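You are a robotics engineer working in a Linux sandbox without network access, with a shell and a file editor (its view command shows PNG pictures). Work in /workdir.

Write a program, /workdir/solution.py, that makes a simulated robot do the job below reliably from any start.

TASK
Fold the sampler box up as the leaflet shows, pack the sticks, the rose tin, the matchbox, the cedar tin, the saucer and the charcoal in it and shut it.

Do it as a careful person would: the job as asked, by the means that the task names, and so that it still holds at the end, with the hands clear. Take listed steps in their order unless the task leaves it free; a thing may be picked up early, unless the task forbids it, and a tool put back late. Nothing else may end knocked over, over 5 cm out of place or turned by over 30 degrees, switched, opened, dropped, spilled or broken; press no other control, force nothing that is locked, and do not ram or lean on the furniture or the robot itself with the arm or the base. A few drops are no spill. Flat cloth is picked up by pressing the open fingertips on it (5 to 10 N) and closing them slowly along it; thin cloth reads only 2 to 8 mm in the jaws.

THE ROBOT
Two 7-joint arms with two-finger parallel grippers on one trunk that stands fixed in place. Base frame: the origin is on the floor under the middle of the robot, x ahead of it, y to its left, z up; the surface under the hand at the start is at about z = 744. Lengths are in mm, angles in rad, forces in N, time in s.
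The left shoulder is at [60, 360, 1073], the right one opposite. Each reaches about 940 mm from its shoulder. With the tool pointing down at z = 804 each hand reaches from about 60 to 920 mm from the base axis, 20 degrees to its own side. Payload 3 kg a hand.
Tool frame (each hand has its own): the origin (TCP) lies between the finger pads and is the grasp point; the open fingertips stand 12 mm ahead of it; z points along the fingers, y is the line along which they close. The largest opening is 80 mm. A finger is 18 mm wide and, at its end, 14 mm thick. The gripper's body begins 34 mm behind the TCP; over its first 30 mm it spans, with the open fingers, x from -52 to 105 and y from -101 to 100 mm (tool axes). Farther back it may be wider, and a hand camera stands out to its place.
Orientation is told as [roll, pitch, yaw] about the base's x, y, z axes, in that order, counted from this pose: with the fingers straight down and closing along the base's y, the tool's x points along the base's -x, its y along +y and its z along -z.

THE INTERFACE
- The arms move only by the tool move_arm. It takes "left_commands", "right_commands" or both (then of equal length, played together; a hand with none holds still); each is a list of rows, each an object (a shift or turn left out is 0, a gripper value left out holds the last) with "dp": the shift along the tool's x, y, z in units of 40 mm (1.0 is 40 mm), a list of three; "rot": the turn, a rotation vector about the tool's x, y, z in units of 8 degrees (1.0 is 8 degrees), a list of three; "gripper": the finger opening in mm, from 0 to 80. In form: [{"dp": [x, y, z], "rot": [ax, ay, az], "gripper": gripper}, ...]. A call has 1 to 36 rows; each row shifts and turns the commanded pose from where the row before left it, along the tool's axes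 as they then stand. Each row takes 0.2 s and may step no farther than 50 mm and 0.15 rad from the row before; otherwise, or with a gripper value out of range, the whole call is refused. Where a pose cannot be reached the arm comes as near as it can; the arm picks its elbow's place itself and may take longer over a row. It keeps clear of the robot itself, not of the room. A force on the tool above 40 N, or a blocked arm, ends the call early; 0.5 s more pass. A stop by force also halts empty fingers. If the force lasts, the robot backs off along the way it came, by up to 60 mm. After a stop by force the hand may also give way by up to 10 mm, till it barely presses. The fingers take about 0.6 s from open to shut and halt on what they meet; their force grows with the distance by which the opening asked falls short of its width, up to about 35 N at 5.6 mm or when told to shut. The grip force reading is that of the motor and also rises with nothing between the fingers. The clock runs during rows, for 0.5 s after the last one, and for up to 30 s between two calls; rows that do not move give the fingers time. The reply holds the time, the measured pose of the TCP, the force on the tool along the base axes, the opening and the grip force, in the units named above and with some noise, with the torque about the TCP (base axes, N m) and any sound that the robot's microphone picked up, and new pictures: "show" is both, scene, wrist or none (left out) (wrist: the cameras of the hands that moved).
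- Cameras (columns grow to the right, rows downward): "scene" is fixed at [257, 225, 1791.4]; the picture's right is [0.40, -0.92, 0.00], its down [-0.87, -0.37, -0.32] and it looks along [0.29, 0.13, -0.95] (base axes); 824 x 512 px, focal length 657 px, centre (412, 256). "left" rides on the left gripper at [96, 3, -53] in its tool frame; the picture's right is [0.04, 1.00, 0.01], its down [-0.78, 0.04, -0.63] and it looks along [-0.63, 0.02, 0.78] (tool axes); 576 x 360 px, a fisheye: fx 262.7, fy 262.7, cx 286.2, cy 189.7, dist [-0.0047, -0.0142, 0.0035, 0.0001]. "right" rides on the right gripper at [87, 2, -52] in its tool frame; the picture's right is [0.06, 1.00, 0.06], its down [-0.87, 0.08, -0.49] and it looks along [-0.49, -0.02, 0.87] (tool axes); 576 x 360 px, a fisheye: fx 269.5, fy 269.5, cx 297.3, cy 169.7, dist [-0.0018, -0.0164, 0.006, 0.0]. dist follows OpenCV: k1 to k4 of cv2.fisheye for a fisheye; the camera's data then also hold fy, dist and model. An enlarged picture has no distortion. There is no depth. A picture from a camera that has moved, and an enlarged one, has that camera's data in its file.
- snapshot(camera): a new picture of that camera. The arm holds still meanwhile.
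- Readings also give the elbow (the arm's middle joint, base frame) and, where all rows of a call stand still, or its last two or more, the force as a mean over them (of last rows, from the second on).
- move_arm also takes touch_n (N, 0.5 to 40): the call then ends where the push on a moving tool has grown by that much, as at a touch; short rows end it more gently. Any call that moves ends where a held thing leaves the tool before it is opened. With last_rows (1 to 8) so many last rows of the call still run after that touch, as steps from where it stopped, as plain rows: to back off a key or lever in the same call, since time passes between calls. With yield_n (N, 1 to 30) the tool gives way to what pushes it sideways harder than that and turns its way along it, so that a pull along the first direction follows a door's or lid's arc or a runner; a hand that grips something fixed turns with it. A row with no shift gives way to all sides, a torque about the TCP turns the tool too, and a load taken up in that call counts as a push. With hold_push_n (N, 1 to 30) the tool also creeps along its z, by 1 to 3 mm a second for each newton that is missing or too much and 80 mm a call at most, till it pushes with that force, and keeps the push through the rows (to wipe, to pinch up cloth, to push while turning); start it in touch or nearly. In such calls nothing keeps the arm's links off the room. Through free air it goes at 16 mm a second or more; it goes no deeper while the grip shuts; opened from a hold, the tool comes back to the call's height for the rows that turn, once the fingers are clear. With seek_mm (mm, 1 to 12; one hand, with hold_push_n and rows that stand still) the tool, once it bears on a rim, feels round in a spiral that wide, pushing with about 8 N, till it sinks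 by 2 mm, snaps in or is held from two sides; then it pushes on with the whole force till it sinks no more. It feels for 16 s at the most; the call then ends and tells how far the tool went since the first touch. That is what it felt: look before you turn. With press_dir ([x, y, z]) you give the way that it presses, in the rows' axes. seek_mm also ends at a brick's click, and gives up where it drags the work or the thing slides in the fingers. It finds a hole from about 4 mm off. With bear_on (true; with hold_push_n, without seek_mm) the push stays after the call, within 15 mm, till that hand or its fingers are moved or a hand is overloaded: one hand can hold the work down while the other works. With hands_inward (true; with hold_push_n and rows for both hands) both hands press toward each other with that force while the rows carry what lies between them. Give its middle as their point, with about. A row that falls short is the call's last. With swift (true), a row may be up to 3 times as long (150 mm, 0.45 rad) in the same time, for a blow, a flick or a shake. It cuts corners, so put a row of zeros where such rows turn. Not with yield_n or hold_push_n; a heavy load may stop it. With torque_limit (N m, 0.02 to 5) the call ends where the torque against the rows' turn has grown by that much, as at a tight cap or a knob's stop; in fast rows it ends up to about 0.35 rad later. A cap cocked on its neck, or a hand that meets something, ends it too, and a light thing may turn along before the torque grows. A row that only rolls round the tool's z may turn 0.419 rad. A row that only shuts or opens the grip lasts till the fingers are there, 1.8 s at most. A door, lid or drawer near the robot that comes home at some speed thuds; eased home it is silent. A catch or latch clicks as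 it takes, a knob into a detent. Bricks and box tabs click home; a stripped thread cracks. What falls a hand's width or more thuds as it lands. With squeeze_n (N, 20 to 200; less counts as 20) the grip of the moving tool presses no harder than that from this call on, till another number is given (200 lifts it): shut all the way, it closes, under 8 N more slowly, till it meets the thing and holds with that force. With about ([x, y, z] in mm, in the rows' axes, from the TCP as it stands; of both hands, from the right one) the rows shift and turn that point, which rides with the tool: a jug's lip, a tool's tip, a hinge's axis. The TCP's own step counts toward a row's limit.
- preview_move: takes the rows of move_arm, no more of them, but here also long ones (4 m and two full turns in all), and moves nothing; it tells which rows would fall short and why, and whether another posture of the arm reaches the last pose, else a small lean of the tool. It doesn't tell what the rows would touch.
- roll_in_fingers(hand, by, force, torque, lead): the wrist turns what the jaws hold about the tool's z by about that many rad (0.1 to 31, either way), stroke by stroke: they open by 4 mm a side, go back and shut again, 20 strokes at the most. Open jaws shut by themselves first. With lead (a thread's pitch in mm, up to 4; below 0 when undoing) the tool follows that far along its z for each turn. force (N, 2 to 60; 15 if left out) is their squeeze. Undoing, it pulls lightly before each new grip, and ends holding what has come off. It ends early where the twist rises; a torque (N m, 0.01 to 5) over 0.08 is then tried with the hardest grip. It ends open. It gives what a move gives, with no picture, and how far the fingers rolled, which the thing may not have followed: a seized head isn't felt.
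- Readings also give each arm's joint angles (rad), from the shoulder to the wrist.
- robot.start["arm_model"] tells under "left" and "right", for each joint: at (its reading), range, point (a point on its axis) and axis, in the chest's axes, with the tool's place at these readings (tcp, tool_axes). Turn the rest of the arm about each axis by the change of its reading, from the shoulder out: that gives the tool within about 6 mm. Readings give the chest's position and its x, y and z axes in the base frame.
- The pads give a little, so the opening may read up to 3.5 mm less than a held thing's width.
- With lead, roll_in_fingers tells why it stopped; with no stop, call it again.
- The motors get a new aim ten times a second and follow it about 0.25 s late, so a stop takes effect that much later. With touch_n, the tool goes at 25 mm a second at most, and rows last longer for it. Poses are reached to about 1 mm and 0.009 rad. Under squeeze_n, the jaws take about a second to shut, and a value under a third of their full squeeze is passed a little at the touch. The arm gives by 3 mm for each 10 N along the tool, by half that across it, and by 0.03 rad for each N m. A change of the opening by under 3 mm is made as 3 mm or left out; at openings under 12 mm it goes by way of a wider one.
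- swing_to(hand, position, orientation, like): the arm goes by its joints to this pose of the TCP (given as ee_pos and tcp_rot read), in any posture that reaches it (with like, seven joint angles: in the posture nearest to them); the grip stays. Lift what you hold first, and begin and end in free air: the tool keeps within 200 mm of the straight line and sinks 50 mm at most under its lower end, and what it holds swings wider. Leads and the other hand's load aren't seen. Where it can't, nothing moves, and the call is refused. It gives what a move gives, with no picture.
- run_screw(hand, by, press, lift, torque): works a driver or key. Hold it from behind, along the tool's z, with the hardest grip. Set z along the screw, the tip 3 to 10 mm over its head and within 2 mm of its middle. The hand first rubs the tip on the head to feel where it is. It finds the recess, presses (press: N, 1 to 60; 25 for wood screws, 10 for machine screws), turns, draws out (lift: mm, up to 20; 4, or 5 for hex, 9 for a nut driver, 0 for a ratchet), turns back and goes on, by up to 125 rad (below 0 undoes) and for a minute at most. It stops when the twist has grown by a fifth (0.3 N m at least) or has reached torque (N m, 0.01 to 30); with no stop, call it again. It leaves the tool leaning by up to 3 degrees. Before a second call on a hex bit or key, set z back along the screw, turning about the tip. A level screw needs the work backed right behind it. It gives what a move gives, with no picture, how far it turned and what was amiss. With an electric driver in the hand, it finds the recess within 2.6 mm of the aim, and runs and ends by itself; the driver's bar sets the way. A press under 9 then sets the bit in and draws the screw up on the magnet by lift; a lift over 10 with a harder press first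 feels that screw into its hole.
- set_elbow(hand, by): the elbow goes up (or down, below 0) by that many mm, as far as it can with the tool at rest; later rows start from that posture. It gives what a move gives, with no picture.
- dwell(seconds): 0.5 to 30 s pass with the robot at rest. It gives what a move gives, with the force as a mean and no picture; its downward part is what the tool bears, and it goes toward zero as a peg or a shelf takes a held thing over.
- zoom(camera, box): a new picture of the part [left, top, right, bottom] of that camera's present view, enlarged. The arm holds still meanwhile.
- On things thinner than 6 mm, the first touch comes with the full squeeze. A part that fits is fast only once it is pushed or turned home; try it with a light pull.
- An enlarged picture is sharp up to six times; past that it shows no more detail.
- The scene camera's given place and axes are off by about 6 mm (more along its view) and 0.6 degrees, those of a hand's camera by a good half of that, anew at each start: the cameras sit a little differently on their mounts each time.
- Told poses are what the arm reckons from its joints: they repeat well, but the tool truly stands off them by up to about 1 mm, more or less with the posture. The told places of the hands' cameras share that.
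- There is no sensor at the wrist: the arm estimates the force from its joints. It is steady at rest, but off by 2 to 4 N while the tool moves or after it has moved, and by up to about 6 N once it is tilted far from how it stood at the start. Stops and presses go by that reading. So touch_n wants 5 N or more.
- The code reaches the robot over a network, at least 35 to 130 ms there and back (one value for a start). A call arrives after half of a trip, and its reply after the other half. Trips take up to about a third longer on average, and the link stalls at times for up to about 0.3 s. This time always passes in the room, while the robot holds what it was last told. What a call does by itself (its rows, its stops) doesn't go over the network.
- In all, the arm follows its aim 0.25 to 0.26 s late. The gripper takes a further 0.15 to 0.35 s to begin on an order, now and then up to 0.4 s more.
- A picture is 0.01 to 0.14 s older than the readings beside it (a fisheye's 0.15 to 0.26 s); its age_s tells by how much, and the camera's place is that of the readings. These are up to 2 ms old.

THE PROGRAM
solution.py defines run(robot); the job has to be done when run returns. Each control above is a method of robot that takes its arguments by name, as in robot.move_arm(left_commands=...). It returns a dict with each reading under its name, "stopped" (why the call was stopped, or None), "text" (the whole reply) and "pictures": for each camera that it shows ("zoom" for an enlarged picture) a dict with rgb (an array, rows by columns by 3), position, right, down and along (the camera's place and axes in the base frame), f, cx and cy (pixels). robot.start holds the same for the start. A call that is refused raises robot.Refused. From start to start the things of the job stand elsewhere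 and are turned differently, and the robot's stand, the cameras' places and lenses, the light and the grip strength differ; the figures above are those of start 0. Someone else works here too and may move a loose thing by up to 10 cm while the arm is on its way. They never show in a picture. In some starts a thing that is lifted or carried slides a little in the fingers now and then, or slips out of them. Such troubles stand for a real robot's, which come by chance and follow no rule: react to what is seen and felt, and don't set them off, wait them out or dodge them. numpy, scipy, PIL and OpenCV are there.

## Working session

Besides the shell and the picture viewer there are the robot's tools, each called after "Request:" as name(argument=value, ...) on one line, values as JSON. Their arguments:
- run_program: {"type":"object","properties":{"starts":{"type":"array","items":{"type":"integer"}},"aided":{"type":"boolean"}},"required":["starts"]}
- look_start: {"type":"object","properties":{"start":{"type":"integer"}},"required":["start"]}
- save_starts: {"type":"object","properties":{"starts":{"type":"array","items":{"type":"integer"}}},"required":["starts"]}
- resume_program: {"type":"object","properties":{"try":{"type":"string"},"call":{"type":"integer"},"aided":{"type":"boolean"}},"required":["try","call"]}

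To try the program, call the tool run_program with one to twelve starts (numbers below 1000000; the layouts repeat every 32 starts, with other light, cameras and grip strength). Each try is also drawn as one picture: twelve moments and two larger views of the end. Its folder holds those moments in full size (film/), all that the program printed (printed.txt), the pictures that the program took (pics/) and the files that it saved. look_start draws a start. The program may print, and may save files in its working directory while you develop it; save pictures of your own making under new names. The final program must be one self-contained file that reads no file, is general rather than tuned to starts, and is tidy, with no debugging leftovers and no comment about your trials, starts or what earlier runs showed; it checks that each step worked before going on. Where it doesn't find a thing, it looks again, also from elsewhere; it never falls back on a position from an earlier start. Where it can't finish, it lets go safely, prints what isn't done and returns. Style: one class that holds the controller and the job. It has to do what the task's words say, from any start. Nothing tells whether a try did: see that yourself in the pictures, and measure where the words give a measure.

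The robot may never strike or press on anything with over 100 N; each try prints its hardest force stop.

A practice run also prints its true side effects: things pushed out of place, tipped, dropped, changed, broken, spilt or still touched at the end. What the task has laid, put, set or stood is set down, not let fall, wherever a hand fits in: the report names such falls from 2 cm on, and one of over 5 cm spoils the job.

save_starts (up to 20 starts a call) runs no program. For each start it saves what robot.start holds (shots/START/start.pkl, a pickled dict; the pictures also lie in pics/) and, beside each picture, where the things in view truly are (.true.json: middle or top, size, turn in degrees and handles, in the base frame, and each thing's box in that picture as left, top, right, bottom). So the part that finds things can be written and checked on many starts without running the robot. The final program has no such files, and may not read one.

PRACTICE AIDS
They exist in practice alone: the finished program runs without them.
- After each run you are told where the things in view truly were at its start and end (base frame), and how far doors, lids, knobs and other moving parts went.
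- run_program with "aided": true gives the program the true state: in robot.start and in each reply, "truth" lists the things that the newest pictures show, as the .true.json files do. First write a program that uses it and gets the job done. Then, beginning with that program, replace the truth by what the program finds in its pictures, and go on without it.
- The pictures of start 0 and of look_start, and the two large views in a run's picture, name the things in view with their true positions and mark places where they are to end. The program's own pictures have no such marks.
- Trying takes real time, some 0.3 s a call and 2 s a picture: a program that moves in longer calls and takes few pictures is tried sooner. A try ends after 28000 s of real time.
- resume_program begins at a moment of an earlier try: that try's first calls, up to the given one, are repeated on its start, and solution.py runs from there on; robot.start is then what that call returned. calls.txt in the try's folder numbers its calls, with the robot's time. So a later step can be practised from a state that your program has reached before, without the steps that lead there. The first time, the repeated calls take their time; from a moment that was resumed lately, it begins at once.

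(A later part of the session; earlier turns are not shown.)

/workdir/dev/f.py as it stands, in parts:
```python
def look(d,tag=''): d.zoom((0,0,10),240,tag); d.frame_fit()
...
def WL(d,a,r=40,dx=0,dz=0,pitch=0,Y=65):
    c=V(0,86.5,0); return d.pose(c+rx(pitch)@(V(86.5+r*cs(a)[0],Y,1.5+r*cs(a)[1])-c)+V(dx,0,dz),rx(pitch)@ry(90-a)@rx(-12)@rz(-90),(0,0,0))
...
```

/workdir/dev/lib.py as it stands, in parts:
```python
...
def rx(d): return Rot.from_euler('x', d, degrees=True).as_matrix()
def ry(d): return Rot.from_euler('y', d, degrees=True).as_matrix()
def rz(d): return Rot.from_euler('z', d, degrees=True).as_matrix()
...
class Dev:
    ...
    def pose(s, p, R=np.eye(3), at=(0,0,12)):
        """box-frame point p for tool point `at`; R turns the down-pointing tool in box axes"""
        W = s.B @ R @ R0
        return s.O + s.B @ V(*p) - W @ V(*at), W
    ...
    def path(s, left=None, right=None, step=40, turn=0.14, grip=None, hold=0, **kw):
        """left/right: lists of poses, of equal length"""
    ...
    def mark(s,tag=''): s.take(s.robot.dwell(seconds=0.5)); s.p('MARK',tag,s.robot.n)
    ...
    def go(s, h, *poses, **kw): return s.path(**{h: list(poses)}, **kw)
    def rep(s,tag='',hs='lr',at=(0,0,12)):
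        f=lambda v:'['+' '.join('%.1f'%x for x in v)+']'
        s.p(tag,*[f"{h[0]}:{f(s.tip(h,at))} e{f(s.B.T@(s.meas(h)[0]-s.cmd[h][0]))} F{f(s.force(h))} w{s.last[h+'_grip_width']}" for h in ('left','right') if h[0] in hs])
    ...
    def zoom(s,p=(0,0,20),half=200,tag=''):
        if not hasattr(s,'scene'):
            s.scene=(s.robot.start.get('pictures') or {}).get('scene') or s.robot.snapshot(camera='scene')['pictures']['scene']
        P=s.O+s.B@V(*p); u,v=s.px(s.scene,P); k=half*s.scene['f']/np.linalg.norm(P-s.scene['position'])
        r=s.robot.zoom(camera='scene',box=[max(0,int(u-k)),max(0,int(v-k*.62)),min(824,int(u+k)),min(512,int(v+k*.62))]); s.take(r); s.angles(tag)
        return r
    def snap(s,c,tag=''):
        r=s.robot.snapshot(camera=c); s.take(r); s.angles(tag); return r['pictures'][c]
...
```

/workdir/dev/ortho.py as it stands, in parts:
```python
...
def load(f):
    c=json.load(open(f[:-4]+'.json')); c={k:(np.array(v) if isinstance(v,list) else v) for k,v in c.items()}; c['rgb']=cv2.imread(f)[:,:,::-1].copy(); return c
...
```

View /workdir/start0/pics/000_scene.png

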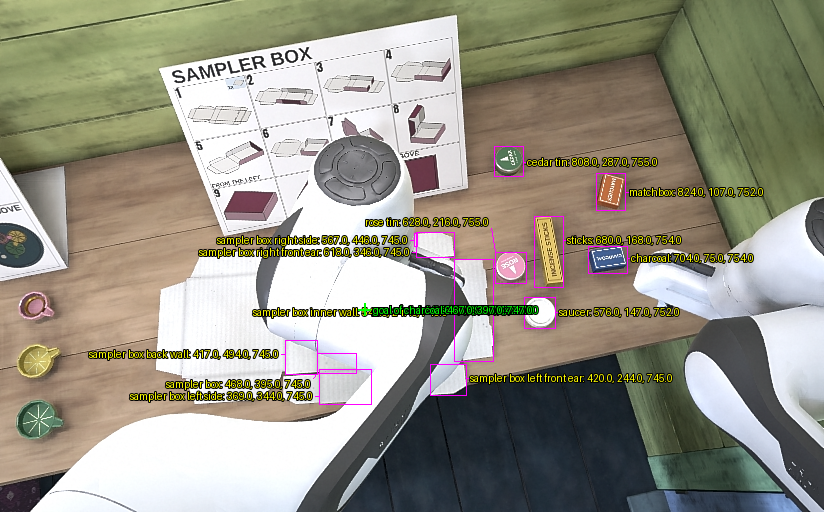

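View /workdir/out/a.png

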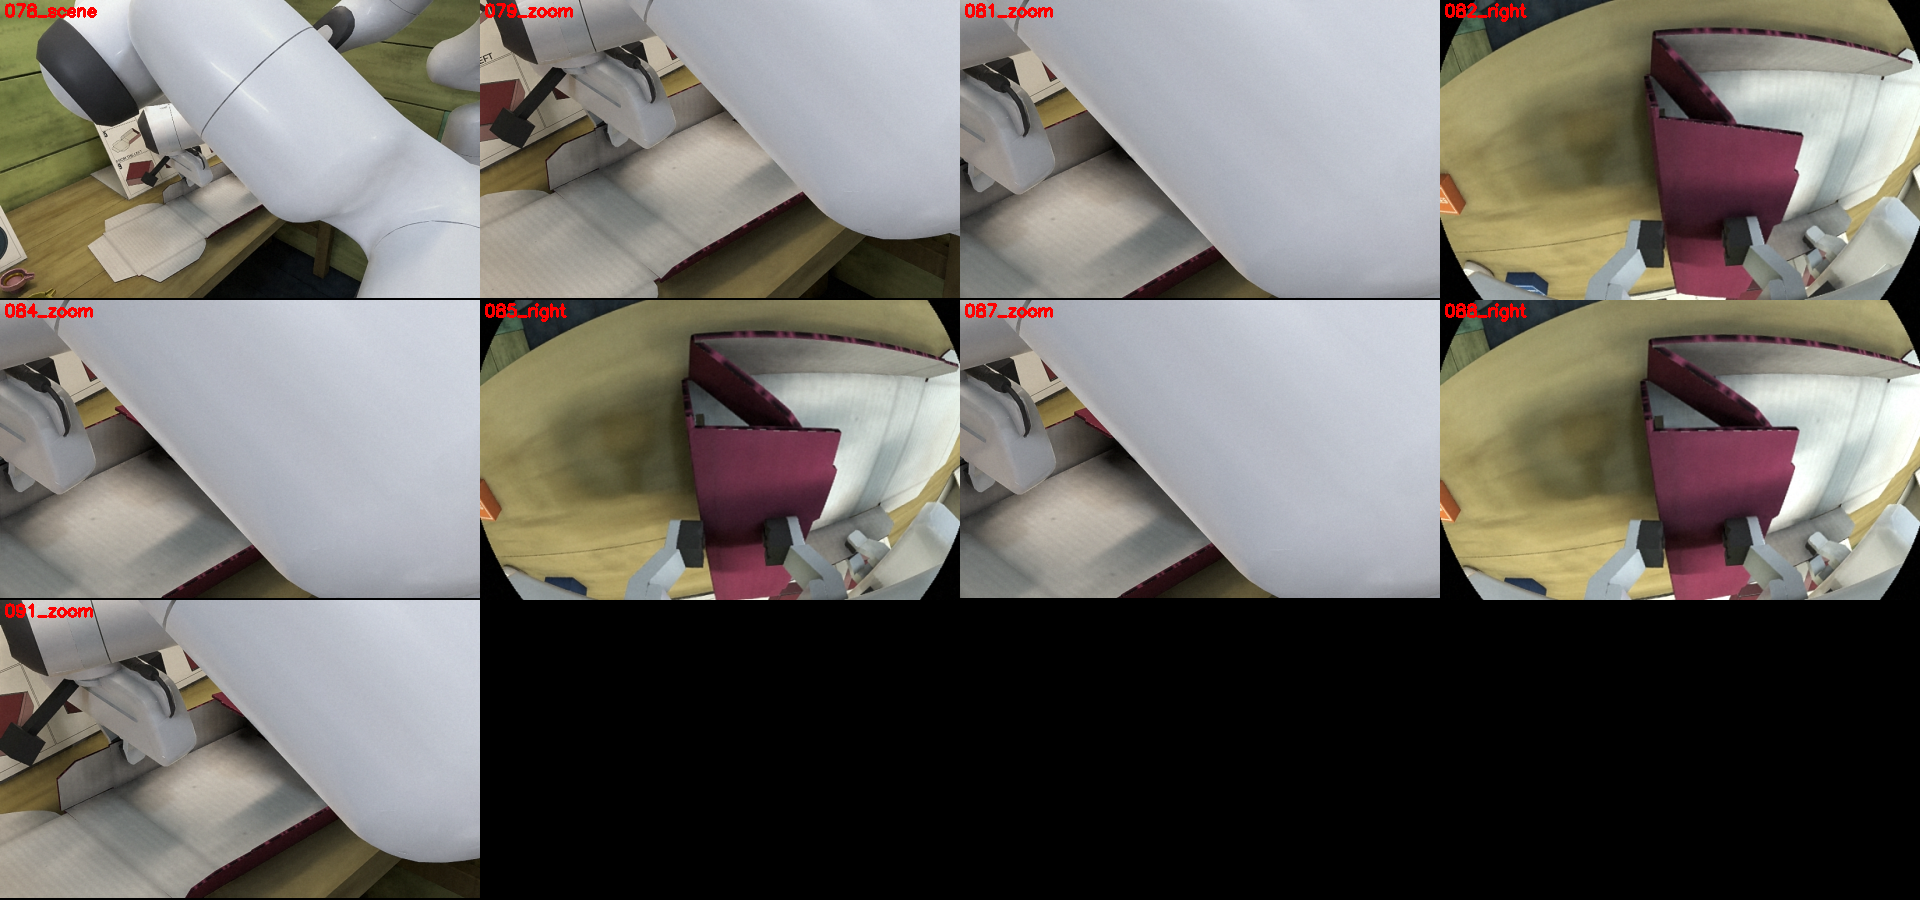

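```bash
cd /workdir; python3 - <<'E'
import json
j=json.load(open('shots/19/pics/000_scene.true.json'))
for t in (j if isinstance(j,list) else j['things']):
    if 'wing' in t['name'] or 'flap' in t['name'] or t['name'] in('sampler box','sampler box lid','sticks'): print(t)
E
cat > dev/m.py <<'E'
def main(d,robot):
    look(d)
    P=lambda x,y,z,l=0,w=80:d.pose((x,y,z),ry(-l)@rz(90),(-9,-w/2,12))
    at=(-9,-40,12)
    d.path(left=[WL(d,90,pitch=-4.5)],right=[P(10,-200,70,0,20)],grip={'right':20})
    d.go('right',P(10,-200,15,0,20),step=15); d.go('right',P(10,-200,4,0,20),P(10,-188,4,0,20),step=4); d.rep('touch')
    d.path(left=[WL(d,90,dz=-3)],right=[P(10,-183,12,0,20)],step=4); d.rep('bent')
    d.go('right',P(10,-170,36,0,20),P(-10,-150,58,0,20),step=10); d.zoom((0,-100,10),200)
    d.go('right',P(-20,-125,74,12),P(-45,-100,78,24),P(-45,-80,76,24),P(-45,-60,66,24),grip=80,step=10); d.rep('up',at=at); d.snap('right')
    d.go('right',P(-14,-60,66,24),step=8); d.rep('side',at=at); d.snap('right')
    d.go('right',P(-14,-50,55,24),step=5); d.rep('down',at=at); d.snap('right')
    d.go('right',P(-14,-50,54,0),step=5); d.rep('unlean',at=at); d.snap('right')
    d.go('right',P(-14,-50,54,0,32),grip=32,step=8,hold=1)
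    F=lambda y,z,l=0,yaw=180:d.pose((-7,y,z),rx(l)@rz(yaw),(0,-16,12))
    d.go('right',*[d.pose((-7,-59+(a-90)/12,54),rz(a),(0,-23,12)) for a in (105,120,135,150,165,180)]); d.rep('turned',at=(0,-16,12)); d.snap('right'); d.mark('turned')
    for p in ((-57,44,5),(-57,30,5),(-57,20,0)):
        d.go('right',F(*p),step=3); d.rep('fork',at=(0,-16,12)); d.snap('right')
    d.go('left',WL(d,90,dz=-3),grip=30,hold=2); d.mark('forked')
    d.go('right',F(-60,20),grip=0,hold=3); d.rep('squeeze'); d.snap('right')
    d.go('right',F(-60,20),grip=40,hold=3); d.snap('right')
E
dev/mk dev/m.py 033_start19 46
```

```text
{'name': 'sampler box', 'centre': [532.0, -71.0, 739.0], 'size': [173.0, 173.0, 3.0], 'yaw': -15.0, 'tilt': 0, 'foot_top_z': [738.0, 741.0], 'box': [332, 285, 489, 375]}
{'name': 'sticks', 'centre': [502.0, -563.0, 748.0], 'size': [115.0, 26.0, 20.0], 'yaw': -30.0, 'tilt': 0, 'foot_top_z': [738.0, 758.0], 'box': [531, 203, 575, 234]}
```

Request:
resume_program(try="033_start19", call=46, aided=true)

```text
start 19: the program ran to its end; ended at 92 s after 24 calls; force stops 1, the hardest at 47 N; side effects: sampler roll is still touched; sampler inner is still touched; sampler right side is still touched; picture: runs/036_start19/film.png
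truly, at the start (base frame, mm): sampler box middle [532.0, -71.0, 739.0], turned -15.0 degrees; sticks middle [502.0, -563.0, 748.0], turned -30.0 degrees; sampler box inside top [532.0, -69.0, 741.0], turned -15.0 degrees; rose tin middle [621.0, -540.0, 749.0], turned 9.0 degrees; matchbox middle [433.0, -312.0, 746.0], turned 71.0 degrees; cedar tin middle [674.0, -407.0, 749.0], turned 176.0 degrees; saucer middle [564.0, -416.0, 746.0], turned -179.0 degrees; charcoal middle [598.0, -337.0, 748.0], turned -97.0 degrees; sampler box left side middle [424.0, -41.0, 739.0], turned to 0.0 degrees (shut 90.0, open 0.0); sampler box left back ear middle [454.0, 65.0, 739.0], turned to 0.0 degrees (shut 90.0, open 0.0); sampler box back wall middle [561.0, 37.0, 739.0], turned to -0.0 degrees (shut 90.0, open 0.0); sampler box left front ear middle [395.0, -150.0, 739.0], turned to -0.0 degrees (shut 90.0, open 0.0); sampler box front wall middle [502.0, -178.0, 739.0], turned to -0.0 degrees (shut 90.0, open 0.0); sampler box right side middle [639.0, -100.0, 739.0], turned to 0.0 degrees (shut 90.0, open 0.0); sampler box right back ear middle [668.0, 7.0, 739.0], turned to 0.0 degrees (shut 90.0, open 0.0); sampler box wall top middle [495.0, -205.0, 739.0], turned to -0.0 degrees (shut 90.0, open 0.0)
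truly, at the end (base frame, mm): sampler box middle [520.0, -72.0, 739.0], turned -13.0 degrees; sticks middle [502.0, -563.0, 748.0], turned -30.0 degrees; sampler box inside top [520.0, -70.0, 741.0], turned -13.0 degrees; rose tin middle [621.0, -540.0, 749.0], turned 9.0 degrees; matchbox middle [433.0, -312.0, 746.0], turned 71.0 degrees; cedar tin middle [674.0, -407.0, 749.0], turned 176.0 degrees; saucer middle [564.0, -416.0, 746.0], turned -179.0 degrees; charcoal middle [598.0, -337.0, 748.0], turned -97.0 degrees; sampler box inner wall middle [507.0, -127.0, 791.0], turned to 7.2 degrees (shut 90.0, open 0.0); sampler box wall top middle [501.0, -153.0, 789.0], turned to 80.0 degrees (shut 90.0, open 0.0); sampler box front wall middle [500.0, -157.0, 764.0], turned to 89.5 degrees (shut 90.0, open 0.0); sampler box right back ear middle [629.0, 16.0, 764.0], turned to -0.1 degrees (shut 90.0, open 0.0); sampler box left front ear middle [444.0, -136.0, 765.0], turned to 98.2 degrees (shut 90.0, open 0.0); sampler box right side middle [604.0, -91.0, 764.0], turned to 90.3 degrees (shut 90.0, open 0.0); sampler box right front ear middle [556.0, -166.0, 764.0], turned to 89.6 degrees (shut 90.0, open 0.0); sampler box back wall middle [545.0, 36.0, 739.0], turned to 0.0 degrees (shut 90.0, open 0.0)
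truly, parts that move: sampler box left side turns from 90 (shut) to 0 (open) degrees: 0 at the start, 0 to 87.3 on the way, 87.3 at the end; sampler box left back ear turns from 90 (shut) to 0 (open) degrees: 0 at the start, 0 to 0 on the way, 0 at the end; sampler box back wall turns from 90 (shut) to 0 (open) degrees: -0 at the start, -0 to 2.4 on the way, 0 at the end; sampler box left front ear turns from 90 (shut) to 0 (open) degrees: -0 at the start, -0 to 114.5 on the way, 98.2 at the end; sampler box front wall turns from 90 (shut) to 0 (open) degrees: -0 at the start, -0 to 91.3 on the way, 89.5 at the end; sampler box right side turns from 90 (shut) to 0 (open) degrees: 0 at the start, 0 to 90.5 on the way, 90.3 at the end; sampler box right back ear turns from 90 (shut) to 0 (open) degrees: 0 at the start, -0.1 to 0 on the way, -0.1 at the end; sampler box wall top turns from 90 (shut) to 0 (open) degrees: -0 at the start, -0 to 83.6 on the way, 80 at the end
```

```bash
cd /workdir; W=480 dev/show 4
```

```text
runs/036_start19
   >>  IW=0 LFE=81 RFE=84 RS=90 WT=1 box[-0.   0.1  1. ] yaw-13.0 tilt0
touch l:[87.2 64.8 33.5] e[0.7 -0.2 1.9] F[1.2 0.1 1.8] w2.9 r:[-1.0 -198.2 2.3] e[-1.0 -1.2 -1.7] F[0.9 -1.6 0.4] w20.2
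bent l:[88.3 63.2 30.9] e[1.8 0.7 4.1] F[-0.8 5.0 7.0] w2.9 r:[-0.6 -193.8 10.0] e[-0.6 -1.8 -2.0] F[-0.2 -3.2 0.3] w19.8
   >>  FW=35 IW=12 LFE=81 RFE=84 RS=89 WT=14 box[-4.5  6.1  1. ] yaw-17.0 tilt0
up l:[47.8 54.2 32.7] e[1.5 -0.1 4.2] F[-0.3 2.6 4.7] w2.9 r:[-45.7 -62.7 65.7] e[-0.7 -2.4 -0.6] F[0.9 -5.5 2.4] w79.9
   >>  FW=91 IW=11 LFE=114 LS=53 RS=89 WT=46 box[-0.4  1.9  1. ] yaw-15.0 tilt0
side l:[48.8 53.8 32.3] e[2.2 0.1 3.9] F[-0.4 2.5 4.0] w2.9 r:[-15.9 -60.0 66.0] e[-1.8 -0.0 -0.3] F[-1.6 0.1 3.1] w79.9
   >>  FW=91 IW=10 LFE=96 LS=84 RS=90 WT=53 box[2.  0.4 1. ] yaw-13.0 tilt0
down l:[48.8 53.8 32.3] e[2.2 0.1 3.9] F[0.0 2.2 3.9] w2.9 r:[-15.1 -50.5 55.6] e[-1.0 -0.5 0.2] F[2.6 -0.9 4.2] w79.9
   >>  FW=91 IW=14 LFE=98 LS=86 RS=90 WT=72 box[2.  0.4 1. ] yaw-13.0 tilt0
unlean l:[48.6 53.6 32.3] e[2.1 -0.2 3.9] F[-1.2 2.4 4.8] w2.9 r:[-14.5 -49.8 54.3] e[-0.6 0.1 -0.1] F[3.8 4.1 1.6] w79.9
   >>  FW=90 IW=12 LFE=98 LS=87 RS=90 WT=76 box[2.  0.4 1. ] yaw-13.0 tilt0
turned l:[72.1 61.3 30.8] e[1.5 -1.2 4.1] F[-0.8 0.2 4.3] w2.9 r:[-7.9 -58.6 53.3] e[-0.7 -0.2 -0.7] F[0.8 3.0 1.8] w32.0
   >>  FW=86 IW=10 LFE=95 RFE=89 RS=90 WT=84 box[ 1.5 -1.8  1. ] yaw-13.0 tilt0
MARK turned 66
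fork l:[72.0 61.2 30.7] e[1.4 -1.3 4.1] F[0.7 -0.2 2.9] w2.9 r:[-8.0 -55.8 54.4] e[-1.0 1.2 10.4] F[-5.6 2.7 34.5] w32.0
   >>  FW=89 IW=4 LFE=99 RFE=90 RS=90 WT=83 box[ 1.5 -1.8  1. ] yaw-13.0 tilt0
   stopped: stopped in row 2 (right hand): the force on the tool passed its limit at 47 N (the readings are from after the stop); the commanded pose is now the measured one
ABORT l:[88.3 61.5 30.8] e[1.7 -1.0 4.0] F[-1.2 0.7 -0.7] w2.9 r:[-7.3 -71.5 53.5] e[0.0 0.0 0.0] F[1.8 1.1 4.4] w32.0
   q l [0.014, 0.93, 0.621, 1.698, -0.494, 0.625, -0.991]
   q r [-1.951, -0.456, 2.512, 2.402, 0.829, 0.431, -3.068]
   >>  FW=90 IW=7 LFE=98 RFE=90 RS=90 WT=80 box[ 2.5 -1.5  1. ] yaw-13.0 tilt0
```

View /workdir/out/a.png

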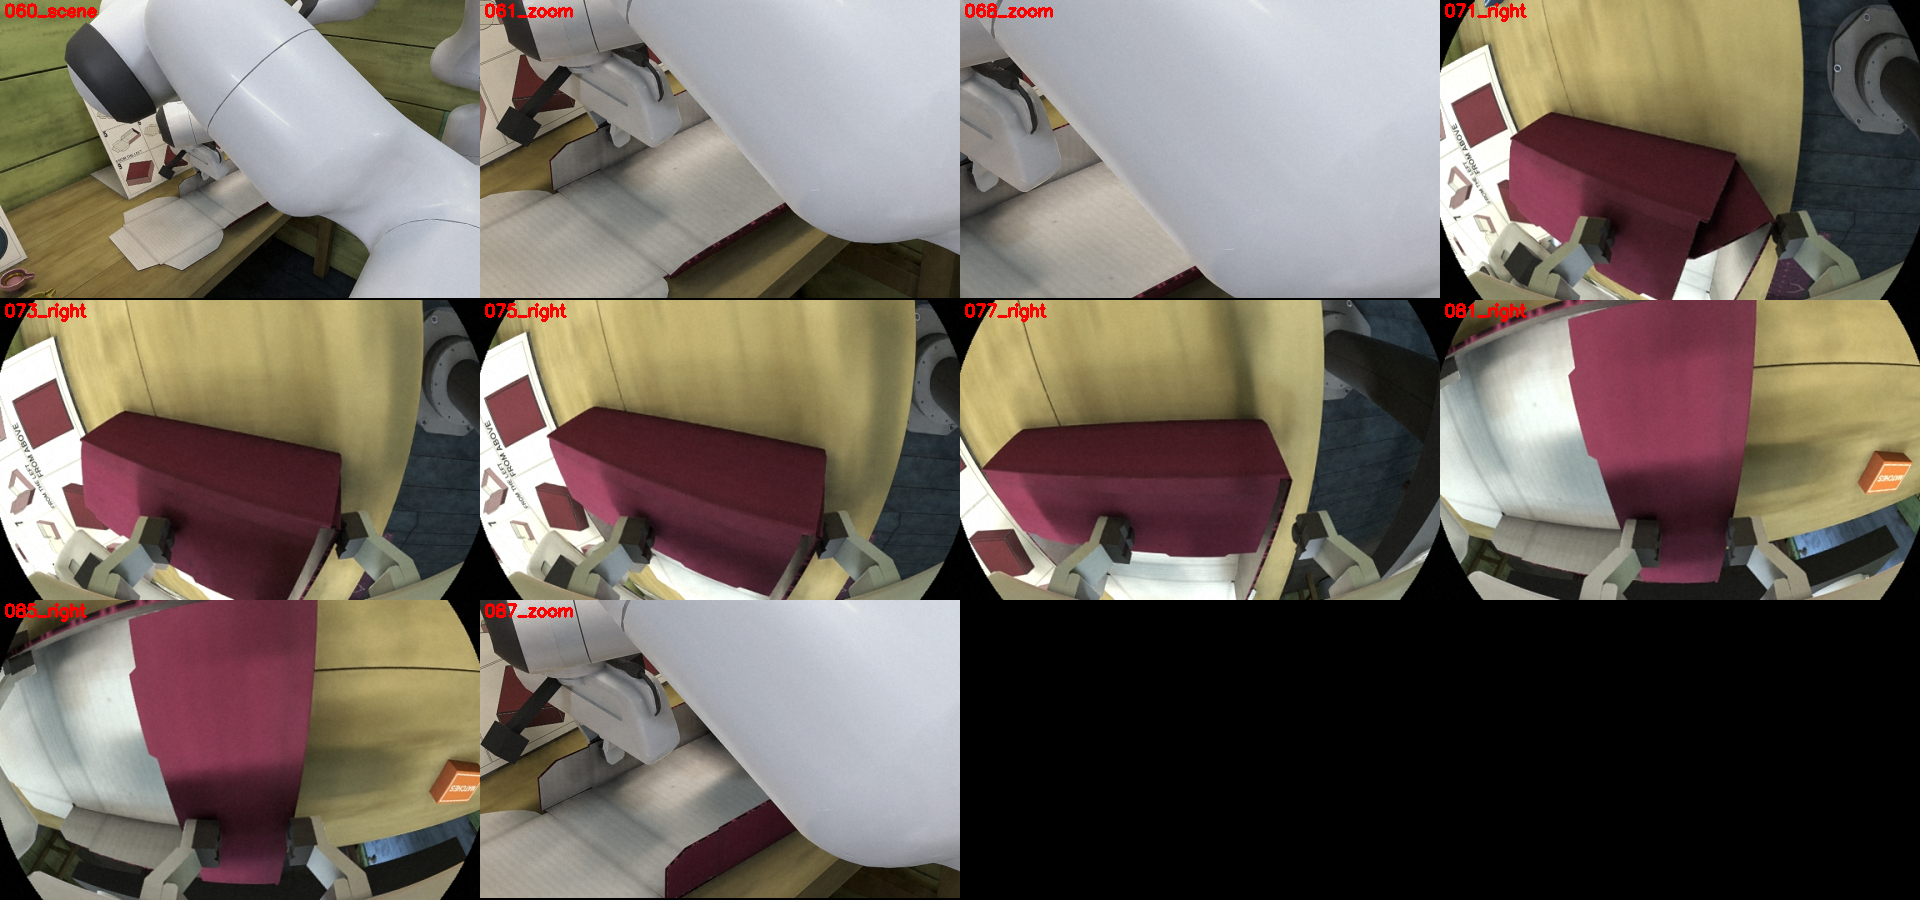

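```bash
cd /workdir; cat > dev/m.py <<'E'
def main(d,robot):
    look(d)
    P=lambda x,y,z,l=0,w=80,yaw=0:d.pose((x,y,z),rz(yaw)@ry(-l)@rz(90),(-9,-w/2,12))
    at=(-9,-40,12)
    d.path(left=[WL(d,90,pitch=-4.5)],right=[P(20,-200,70,0,20)],grip={'right':20})
    d.go('right',P(20,-200,15,0,20),step=15); d.go('right',P(20,-200,4,0,20),P(20,-188,4,0,20),step=4); d.rep('touch')
    d.path(left=[WL(d,90,dz=-3)],right=[P(20,-183,12,0,20)],step=4); d.rep('bent')
    d.go('right',P(20,-170,36,0,20),P(10,-150,58,0,20),step=10); d.zoom((0,-100,10),200)
    d.go('right',P(-20,-125,74,12),P(-52,-100,76,26,80,-20),P(-52,-86,71,26,80,-20),grip=80,step=10); d.rep('up',at=at); d.snap('right')
    d.go('right',P(-13,-86,71,26,80,-20),step=8); d.rep('side',at=at); d.snap('right')
    d.go('right',P(-11,-60,66,22,80,-20),P(-8,-50,55,14,80,-20),step=5); d.rep('down',at=at); d.snap('right')
    d.go('right',P(-14,-50,54,0),step=5); d.rep('unlean',at=at); d.snap('right')
    d.go('right',P(-14,-50,54,0,32),grip=32,step=8,hold=1)
    F=lambda y,z,l=0,yaw=180:d.pose((-7,y,z),rx(l)@rz(yaw),(0,-16,12))
    d.go('right',*[d.pose((-7,-59+(a-90)/12,54),rz(a),(0,-23,12)) for a in (105,120,135,150,165,180)]); d.rep('turned',at=(0,-16,12)); d.snap('right'); d.mark('turned')
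    for p in ((-58,44,5),(-58,30,5),(-57,20,0)):
        d.go('right',F(*p),step=3); d.rep('fork',at=(0,-16,12)); d.snap('right')
    d.go('left',WL(d,90,dz=-3),grip=30,hold=2); d.mark('forked')
    d.go('right',F(-60,20),grip=0,hold=3); d.rep('squeeze'); d.snap('right')
    d.go('right',F(-60,20),grip=40,hold=3); d.snap('right')
E
dev/mk dev/m.py 033_start19 46
```

```text
(no output)
```

Request:
resume_program(try="033_start19", call=46, aided=true)

```text
start 19: the program ran to its end; ended at 93 s after 24 calls; force stops 1, the hardest at 52 N; side effects: sampler roll is still touched; sampler inner is still touched; sampler right side is still touched; picture: runs/037_start19/film.png
truly, at the start (base frame, mm): sampler box middle [532.0, -71.0, 739.0], turned -15.0 degrees; sticks middle [502.0, -563.0, 748.0], turned -30.0 degrees; sampler box inside top [532.0, -69.0, 741.0], turned -15.0 degrees; rose tin middle [621.0, -540.0, 749.0], turned 9.0 degrees; matchbox middle [433.0, -312.0, 746.0], turned 71.0 degrees; cedar tin middle [674.0, -407.0, 749.0], turned 176.0 degrees; saucer middle [564.0, -416.0, 746.0], turned -179.0 degrees; charcoal middle [598.0, -337.0, 748.0], turned -97.0 degrees; sampler box left side middle [424.0, -41.0, 739.0], turned to 0.0 degrees (shut 90.0, open 0.0); sampler box left back ear middle [454.0, 65.0, 739.0], turned to 0.0 degrees (shut 90.0, open 0.0); sampler box back wall middle [561.0, 37.0, 739.0], turned to -0.0 degrees (shut 90.0, open 0.0); sampler box left front ear middle [395.0, -150.0, 739.0], turned to -0.0 degrees (shut 90.0, open 0.0); sampler box front wall middle [502.0, -178.0, 739.0], turned to -0.0 degrees (shut 90.0, open 0.0); sampler box right side middle [639.0, -100.0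, 739.0], turned to 0.0 degrees (shut 90.0, open 0.0); sampler box right back ear middle [668.0, 7.0, 739.0], turned to 0.0 degrees (shut 90.0, open 0.0); sampler box wall top middle [495.0, -205.0, 739.0], turned to -0.0 degrees (shut 90.0, open 0.0)
truly, at the end (base frame, mm): sampler box middle [521.0, -72.0, 739.0], turned -13.0 degrees; sticks middle [502.0, -563.0, 748.0], turned -30.0 degrees; sampler box inside top [521.0, -71.0, 741.0], turned -13.0 degrees; rose tin middle [621.0, -540.0, 749.0], turned 9.0 degrees; matchbox middle [433.0, -312.0, 746.0], turned 71.0 degrees; cedar tin middle [674.0, -407.0, 749.0], turned 176.0 degrees; saucer middle [564.0, -416.0, 746.0], turned -179.0 degrees; charcoal middle [598.0, -337.0, 748.0], turned -97.0 degrees; sampler box wall top middle [503.0, -153.0, 789.0], turned to 80.1 degrees (shut 90.0, open 0.0); sampler box inner wall middle [509.0, -126.0, 790.0], turned to 6.7 degrees (shut 90.0, open 0.0); sampler box front wall middle [502.0, -157.0, 764.0], turned to 90.5 degrees (shut 90.0, open 0.0); sampler box right back ear middle [629.0, 17.0, 764.0], turned to -0.1 degrees (shut 90.0, open 0.0); sampler box left front ear middle [446.0, -137.0, 765.0], turned to 98.1 degrees (shut 90.0, open 0.0); sampler box right side middle [605.0, -91.0, 764.0], turned to 90.4 degrees (shut 90.0, open 0.0); sampler box right front ear middle [558.0, -166.0, 764.0], turned to 90.0 degrees (shut 90.0, open 0.0); sampler box back wall middle [545.0, 36.0, 739.0], turned to 0.0 degrees (shut 90.0, open 0.0)
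truly, parts that move: sampler box left side turns from 90 (shut) to 0 (open) degrees: 0 at the start, 0 to 90.1 on the way, 88.4 at the end; sampler box left back ear turns from 90 (shut) to 0 (open) degrees: 0 at the start, 0 to 0 on the way, 0 at the end; sampler box back wall turns from 90 (shut) to 0 (open) degrees: -0 at the start, -0 to 2.4 on the way, 0 at the end; sampler box left front ear turns from 90 (shut) to 0 (open) degrees: -0 at the start, -0 to 98.6 on the way, 98.1 at the end; sampler box front wall turns from 90 (shut) to 0 (open) degrees: -0 at the start, -0 to 90.5 on the way, 90.5 at the end; sampler box right side turns from 90 (shut) to 0 (open) degrees: 0 at the start, 0 to 91.7 on the way, 90.4 at the end; sampler box right back ear turns from 90 (shut) to 0 (open) degrees: 0 at the start, -0.1 to 0 on the way, -0.1 at the end; sampler box wall top turns from 90 (shut) to 0 (open) degrees: -0 at the start, -0 to 84.9 on the way, 80.1 at the end
```

```bash
cd /workdir; P=9 W=420 dev/show 3
```

```text
runs/037_start19
   >>  IW=0 LFE=81 RFE=84 RS=90 WT=1 box[-0.   0.1  1. ] yaw-13.0 tilt0
touch l:[87.4 66.0 33.3] e[0.9 1.0 1.8] F[1.3 3.1 2.4] w2.9 r:[9.7 -199.4 1.9] e[-0.3 -2.4 -2.1] F[0.3 -3.4 0.8] w19.8
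bent l:[88.8 64.4 31.1] e[2.2 1.9 4.3] F[-0.0 6.7 6.2] w2.9 r:[10.3 -195.1 10.9] e[0.3 -3.1 -1.1] F[0.5 -5.5 0.5] w19.8
   >>  FW=26 IW=14 LFE=81 RFE=84 RS=90 WT=28 box[-0.9  3.8  1. ] yaw-15.0 tilt0
up l:[47.6 53.8 32.7] e[1.2 -0.5 4.2] F[-1.0 1.9 7.3] w2.9 r:[-52.1 -86.6 69.9] e[-0.1 -0.4 -1.1] F[1.6 -1.6 0.6] w79.9
   >>  FW=81 IW=4 LFE=87 LS=55 RS=89 WT=21 box[-1.4  1.7  1. ] yaw-15.0 tilt0
side l:[51.4 53.7 32.2] e[4.5 1.1 4.2] F[4.6 1.2 3.7] w3.2 r:[-15.9 -85.4 70.9] e[-2.9 0.5 -0.2] F[-9.3 1.7 5.5] w79.9
   >>  FW=90 IW=5 LFE=95 LS=73 RS=92 WT=23 box[11.6 -5.5  1. ] yaw-9.0 tilt0
down l:[51.0 56.3 31.9] e[4.3 2.7 3.9] F[2.8 6.2 5.9] w2.9 r:[-9.1 -50.0 54.2] e[-1.1 -0.2 -0.9] F[-1.9 -2.3 2.9] w79.9
   >>  FW=90 IW=11 LFE=90 LS=90 RS=91 WT=77 box[5.7 2.3 1. ] yaw-13.0 tilt0
unlean l:[48.4 53.2 32.4] e[1.8 -0.4 4.0] F[0.6 2.5 5.2] w2.9 r:[-13.9 -49.2 53.4] e[0.0 0.7 -0.8] F[4.0 3.7 0.3] w79.9
   >>  FW=90 IW=9 LFE=90 LS=89 RS=90 WT=80 box[ 2.2 -0.6  1. ] yaw-13.0 tilt0
turned l:[72.4 61.5 30.7] e[1.8 -0.9 4.0] F[0.8 0.9 5.5] w2.9 r:[-7.5 -58.0 52.9] e[-0.4 0.4 -1.1] F[-0.2 2.2 2.4] w32.0
   >>  FW=88 IW=8 LFE=96 RFE=90 RS=90 WT=84 box[ 3.7 -2.3  1. ] yaw-13.0 tilt0
MARK turned 66
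fork l:[72.4 61.5 30.6] e[1.7 -0.9 4.0] F[1.8 0.4 4.5] w2.9 r:[-7.0 -56.0 54.3] e[-0.1 2.0 10.3] F[-6.8 0.0 34.5] w32.0
   >>  FW=90 IW=5 LFE=99 RFE=90 RS=91 WT=82 box[ 3.4 -1.3  1. ] yaw-13.0 tilt0
   stopped: stopped in row 3 (right hand): the force on the tool passed its limit at 52 N (the readings are from after the stop); the commanded pose is now the measured one
ABORT l:[88.7 61.8 30.8] e[2.1 -0.7 4.0] F[0.5 0.1 -0.1] w2.9 r:[-6.2 -72.0 52.9] e[0.0 0.0 0.0] F[-0.7 0.8 4.8] w32.0
   q l [0.012, 0.932, 0.621, 1.698, -0.49, 0.621, -0.99]
   q r [-1.946, -0.463, 2.503, 2.396, 0.838, 0.44, -3.065]
   >>  FW=90 IW=7 LFE=98 RFE=90 RS=90 WT=80 box[ 3.4 -1.3  1. ] yaw-13.0 tilt0
```

View /workdir/out/a.png

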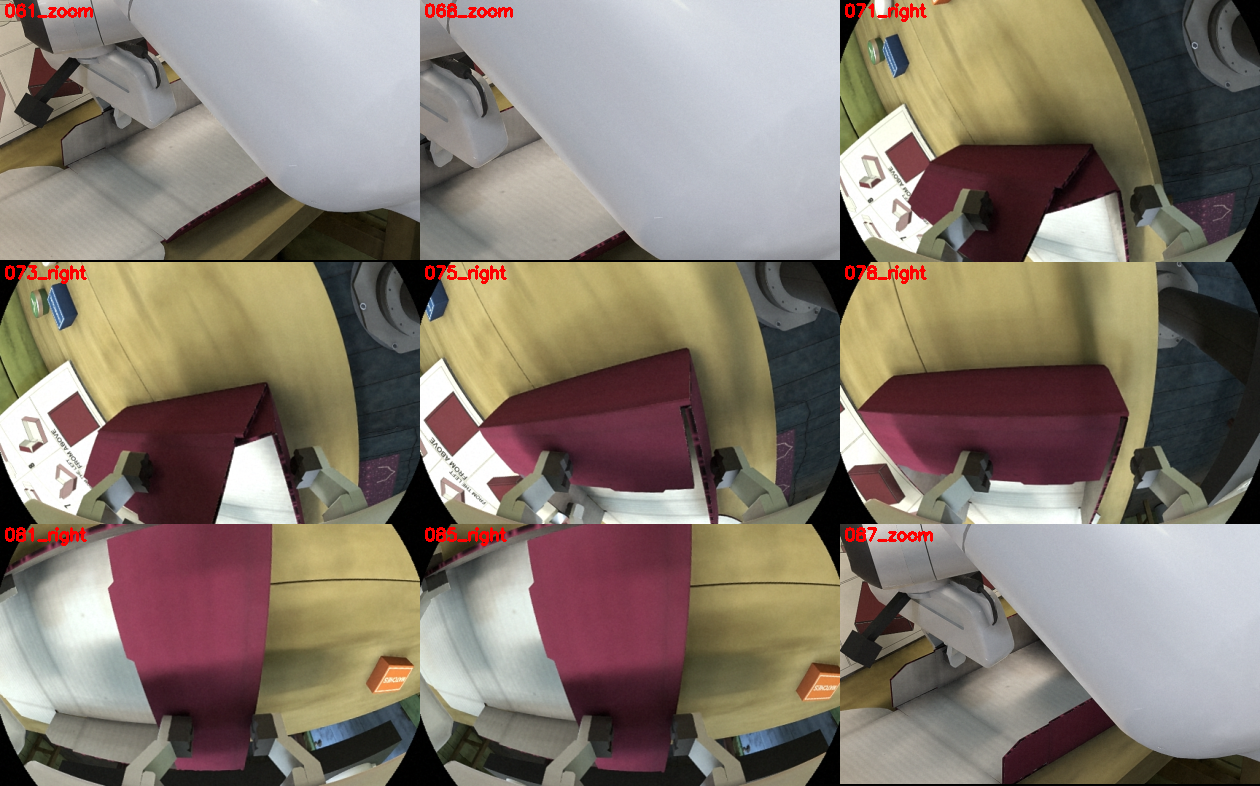

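```bash
cd /workdir; cat >> dev/f.py <<'E'
def front_ears(d):
    R=rx(15)@rz(90)
    for sg,dx,z in ((-1,16,28),(1,0,24)):
        P=lambda x,y,z=z:d.pose((sg*(x+dx),y,z),R)
        d.go('right',P(120,-122,80),P(120,-122),grip=0)
        d.go('right',P(70,-118),P(52,-100),P(52,-68),step=12); d.rep('in','r'); d.zoom((0,-30,30),200)
        d.go('right',P(52,-100),P(60,-130),P(60,-130,80),step=20); look(d,'free')
E
cat > dev/m.py <<'E'
def main(d,robot):
    look(d); front_ears(d); d.mark('ears')
    P=lambda x,y,z,l=0,w=80,yaw=0:d.pose((x,y,z),rz(yaw)@ry(-l)@rz(90),(-9,-w/2,12))
    at=(-9,-40,12)
    d.path(left=[WL(d,90,pitch=-4.5)],right=[P(20,-200,70,0,20)],grip={'right':20})
    d.go('right',P(20,-200,15,0,20),step=15); d.go('right',P(20,-200,4,0,20),P(20,-188,4,0,20),step=4); d.rep('touch')
    d.path(left=[WL(d,90,dz=-3)],right=[P(20,-183,12,0,20)],step=4); d.rep('bent')
    d.go('right',P(20,-170,36,0,20),P(10,-150,58,0,20),step=10); d.zoom((0,-100,10),200)
    d.go('right',P(-20,-125,74,5),P(-45,-100,78,10),P(-45,-80,76,18),P(-45,-58,65,24),grip=80,step=10); d.rep('up',at=at); d.snap('right')
    d.go('right',P(-10,-58,65,22),step=8); d.rep('side',at=at); d.snap('right')
    d.go('right',P(-7,-50,54,12),step=5); d.rep('down',at=at); d.snap('right')
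    d.go('right',P(-7,-52,44,4),P(-7,-54,35,0),step=4); d.rep('down2',at=at); d.snap('right'); d.mark('down')
    T=lambda a,l:d.pose((0,-62,35),rz(a-90)@ry(l)@rz(90),(0,-47,12))
    d.go('right',T(90,15),*[T(a,15) for a in (105,120,135,150,165)],T(180,0)); d.rep('turned',at=(0,-40,12)); d.snap('right'); d.mark('turned')
    F=lambda y,z,w:d.pose((0,y,z),rz(180),(0,-w/2,12))
    d.go('left',WL(d,90,dz=-3),grip=30,hold=2)
    for w in (65,50,35,24):
        d.go('right',F(-66,35,w),grip=w,step=3); d.rep('closing',at=(0,-w/2,12))
    d.snap('right')
    d.go('right',F(-66,20,24),step=3); d.rep('fork',at=(0,-12,12)); d.snap('right')
    d.mark('forked')
    d.go('right',F(-68,20,24),grip=0,hold=3); d.rep('squeeze'); d.snap('right')
    d.go('right',F(-68,20,24),grip=40,hold=3); d.snap('right')
E
dev/mk dev/m.py 032_start19 34
```

```text
(no output)
```

Request:
resume_program(try="032_start19", call=34, aided=true)

```text
start 19: the program ran to its end; ended at 103 s after 44 calls; force stops 0; side effects: sampler right side is still touched; picture: runs/038_start19/film.png
truly, at the start (base frame, mm): sampler box middle [532.0, -71.0, 739.0], turned -15.0 degrees; sticks middle [502.0, -563.0, 748.0], turned -30.0 degrees; sampler box inside top [532.0, -69.0, 741.0], turned -15.0 degrees; rose tin middle [621.0, -540.0, 749.0], turned 9.0 degrees; matchbox middle [433.0, -312.0, 746.0], turned 71.0 degrees; cedar tin middle [674.0, -407.0, 749.0], turned 176.0 degrees; saucer middle [564.0, -416.0, 746.0], turned -179.0 degrees; charcoal middle [598.0, -337.0, 748.0], turned -97.0 degrees; sampler box left side middle [424.0, -41.0, 739.0], turned to 0.0 degrees (shut 90.0, open 0.0); sampler box left back ear middle [454.0, 65.0, 739.0], turned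 to 0.0 degrees (shut 90.0, open 0.0); sampler box back wall middle [561.0, 37.0, 739.0], turned to -0.0 degrees (shut 90.0, open 0.0); sampler box left front ear middle [395.0, -150.0, 739.0], turned to -0.0 degrees (shut 90.0, open 0.0); sampler box front wall middle [502.0, -178.0, 739.0], turned to -0.0 degrees (shut 90.0, open 0.0); sampler box right side middle [639.0, -100.0, 739.0], turned to 0.0 degrees (shut 90.0, open 0.0); sampler box right back ear middle [668.0, 7.0, 739.0], turned to 0.0 degrees (shut 90.0, open 0.0); sampler box wall top middle [495.0, -205.0, 739.0], turned to -0.0 degrees (shut 90.0, open 0.0)
truly, at the end (base frame, mm): sampler box middle [516.0, -71.0, 739.0], turned -13.0 degrees; sticks middle [502.0, -563.0, 748.0], turned -30.0 degrees; sampler box inside top [517.0, -69.0, 741.0], turned -13.0 degrees; rose tin middle [621.0, -540.0, 749.0], turned 9.0 degrees; matchbox middle [433.0, -312.0, 746.0], turned 71.0 degrees; cedar tin middle [674.0, -407.0, 749.0], turned 176.0 degrees; saucer middle [564.0, -416.0, 746.0], turned -179.0 degrees; charcoal middle [598.0, -337.0, 748.0], turned -97.0 degrees; sampler box front wall middle [491.0, -179.0, 739.0], turned to -0.0 degrees (shut 90.0, open 0.0); sampler box right back ear middle [634.0, 16.0, 762.0], turned to -0.1 degrees (shut 90.0, open 0.0); sampler box wall top middle [485.0, -206.0, 741.0], turned to 30.1 degrees (shut 90.0, open 0.0); sampler box right side middle [609.0, -92.0, 762.0], turned to 70.1 degrees (shut 90.0, open 0.0); sampler box right front ear middle [562.0, -176.0, 772.0], turned to 71.1 degrees (shut 90.0, open 0.0); sampler box left front ear middle [419.0, -150.0, 772.0], turned to 56.9 degrees (shut 90.0, open 0.0); sampler box inner wall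 middle [479.0, -229.0, 755.0], turned to -0.6 degrees (shut 90.0, open 0.0); sampler box back wall middle [541.0, 38.0, 739.0], turned to -0.0 degrees (shut 90.0, open 0.0)
truly, parts that move: sampler box left side turns from 90 (shut) to 0 (open) degrees: 0 at the start, 0 to 89.6 on the way, 84.9 at the end; sampler box left back ear turns from 90 (shut) to 0 (open) degrees: 0 at the start, 0 to 0 on the way, 0 at the end; sampler box back wall turns from 90 (shut) to 0 (open) degrees: -0 at the start, -0 to 2.5 on the way, -0 at the end; sampler box left front ear turns from 90 (shut) to 0 (open) degrees: -0 at the start, -0 to 146.7 on the way, 56.9 at the end; sampler box front wall turns from 90 (shut) to 0 (open) degrees: -0 at the start, -0 to 14.2 on the way, -0 at the end; sampler box right side turns from 90 (shut) to 0 (open) degrees: 0 at the start, 0 to 90.5 on the way, 70.1 at the end; sampler box right back ear turns from 90 (shut) to 0 (open) degrees: 0 at the start, -0.1 to 0 on the way, -0.1 at the end; sampler box wall top turns from 90 (shut) to 0 (open) degrees: -0 at the start, -0 to 46.6 on the way, 30.1 at the end
```

```bash
cd /workdir; P=9 W=420 dev/show 3
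```

```text
runs/038_start19
   >>  LS=61 RS=89 box[ 0. -0.  1.] yaw-13.0 tilt0
in r:[-68.7 -67.3 27.5] e[-0.7 0.7 -0.5] F[1.1 -0.3 0.3] w0.0
   >>  IW=0 LFE=146 LS=61 RS=90 WT=1 box[1.7 1.4 1. ] yaw-14.0 tilt0
   >> free IW=0 LFE=74 LS=55 RS=90 WT=1 box[1.9 0.4 1. ] yaw-13.0 tilt0
in r:[51.3 -67.2 23.7] e[-0.7 0.8 -0.3] F[1.5 -1.2 -1.1] w0.0
   >>  IW=0 LFE=74 RFE=142 RS=90 WT=1 box[-0.2  0.2  1. ] yaw-13.0 tilt0
   >> free IW=0 LFE=74 RFE=71 RS=90 WT=1 box[ 0.1 -0.8  1. ] yaw-13.0 tilt0
MARK ears 47
touch l:[87.8 66.5 33.7] e[1.3 1.5 2.1] F[0.5 2.7 3.1] w2.9 r:[9.6 -199.1 3.1] e[-0.4 -2.1 -0.9] F[1.6 -5.2 0.4] w19.8
bent l:[88.6 64.6 31.1] e[2.1 2.1 4.3] F[-0.2 8.5 6.7] w2.9 r:[10.1 -195.0 11.7] e[0.1 -2.9 -0.3] F[-0.2 -4.3 -1.0] w19.8
   >>  BW=0 FW=14 IW=13 LFE=74 RFE=72 RS=88 WT=47 box[-2.1  1.   2. ] yaw-14.0 tilt0
up l:[47.6 52.1 32.4] e[1.1 -1.5 3.9] F[-1.8 0.4 4.5] w2.9 r:[-45.6 -57.9 64.5] e[-0.6 0.1 -0.4] F[0.3 0.8 -0.8] w79.9
   >>  IW=-1 LFE=74 LS=55 RS=90 WT=30 box[ 0.5 -1.4  1. ] yaw-13.0 tilt0
side l:[48.5 52.3 32.5] e[1.8 -1.3 4.1] F[-1.2 -0.7 4.8] w2.9 r:[-10.3 -57.3 64.4] e[-0.2 0.4 -0.3] F[-0.2 0.4 -2.9] w79.9
   >>  IW=-1 LFE=74 LS=89 RS=90 WT=30 box[ 2.7 -1.9  1. ] yaw-13.0 tilt0
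down l:[48.4 52.4 32.5] e[1.8 -1.2 4.1] F[-0.6 -0.4 5.2] w2.9 r:[-7.8 -50.5 53.7] e[-0.8 -0.6 -0.3] F[-1.5 -1.6 -1.5] w79.9
   >>  LFE=74 LS=88 RFE=71 RS=90 WT=30 box[ 2.7 -1.9  2. ] yaw-13.0 tilt0
down2 l:[48.7 52.2 32.5] e[2.0 -1.2 4.1] F[-0.9 -0.7 4.7] w2.9 r:[-8.0 -53.8 35.2] e[-1.0 0.1 0.0] F[1.8 1.4 -0.4] w79.9
   >>  LFE=74 LS=85 RFE=71 RS=90 WT=30 box[ 2.9 -2.9  1. ] yaw-12.0 tilt0
MARK down 62
turned l:[48.4 61.1 30.6] e[1.8 -1.4 4.1] F[-0.2 -1.5 4.8] w2.9 r:[-0.3 -68.6 34.6] e[-0.4 0.4 -0.4] F[1.5 2.3 -0.8] w79.9
   >>  IW=-1 LFE=57 RFE=71 RS=90 WT=30 box[ 1.7 -2.2  1. ] yaw-13.0 tilt0
MARK turned 65
closing l:[55.9 61.2 30.7] e[1.8 -1.3 4.1] F[-0.0 -1.1 -1.9] w29.9 r:[-0.1 -65.9 34.4] e[-0.2 0.2 -0.5] F[1.0 0.4 -1.6] w64.8
closing l:[63.4 61.2 30.7] e[1.8 -1.3 4.1] F[0.0 -1.3 -1.9] w29.9 r:[-0.3 -65.9 34.7] e[-0.4 0.1 -0.2] F[2.8 0.2 -1.0] w49.7
closing l:[70.9 61.2 30.8] e[1.8 -1.3 4.1] F[-0.0 -1.1 -1.7] w29.9 r:[-0.2 -65.5 34.5] e[-0.2 0.6 -0.4] F[0.7 2.0 -0.5] w34.9
closing l:[76.4 61.2 30.8] e[1.8 -1.3 4.1] F[-0.0 -1.2 -1.8] w29.9 r:[-0.4 -66.2 34.3] e[-0.4 -0.2 -0.7] F[0.6 1.4 0.4] w23.8
   >>  IW=-1 LFE=57 RFE=71 RS=71 WT=30 box[-0.5 -1.7  1. ] yaw-13.0 tilt0
fork l:[76.4 61.1 30.8] e[1.9 -1.4 4.1] F[0.2 -1.2 -1.8] w29.9 r:[-0.3 -66.3 20.1] e[-0.3 -0.2 0.1] F[0.1 3.5 -0.9] w23.8
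   >>  IW=-1 LFE=57 RFE=71 RS=70 WT=30 box[-1.5 -1.9  1. ] yaw-13.0 tilt0
MARK forked 74
squeeze l:[88.4 61.3 30.9] e[1.8 -1.3 4.1] F[0.1 -1.1 -1.9] w29.9 r:[-0.5 -80.2 19.3] e[-0.5 -0.1 -0.7] F[0.2 3.1 -0.5] w0.0
   >>  IW=-1 LFE=57 RFE=71 RS=70 WT=30 box[-1.5 -1.9  1. ] yaw-13.0 tilt0
   >>  IW=-1 LFE=57 RFE=71 RS=70 WT=30 box[-1.5 -1.9  1. ] yaw-13.0 tilt0
```

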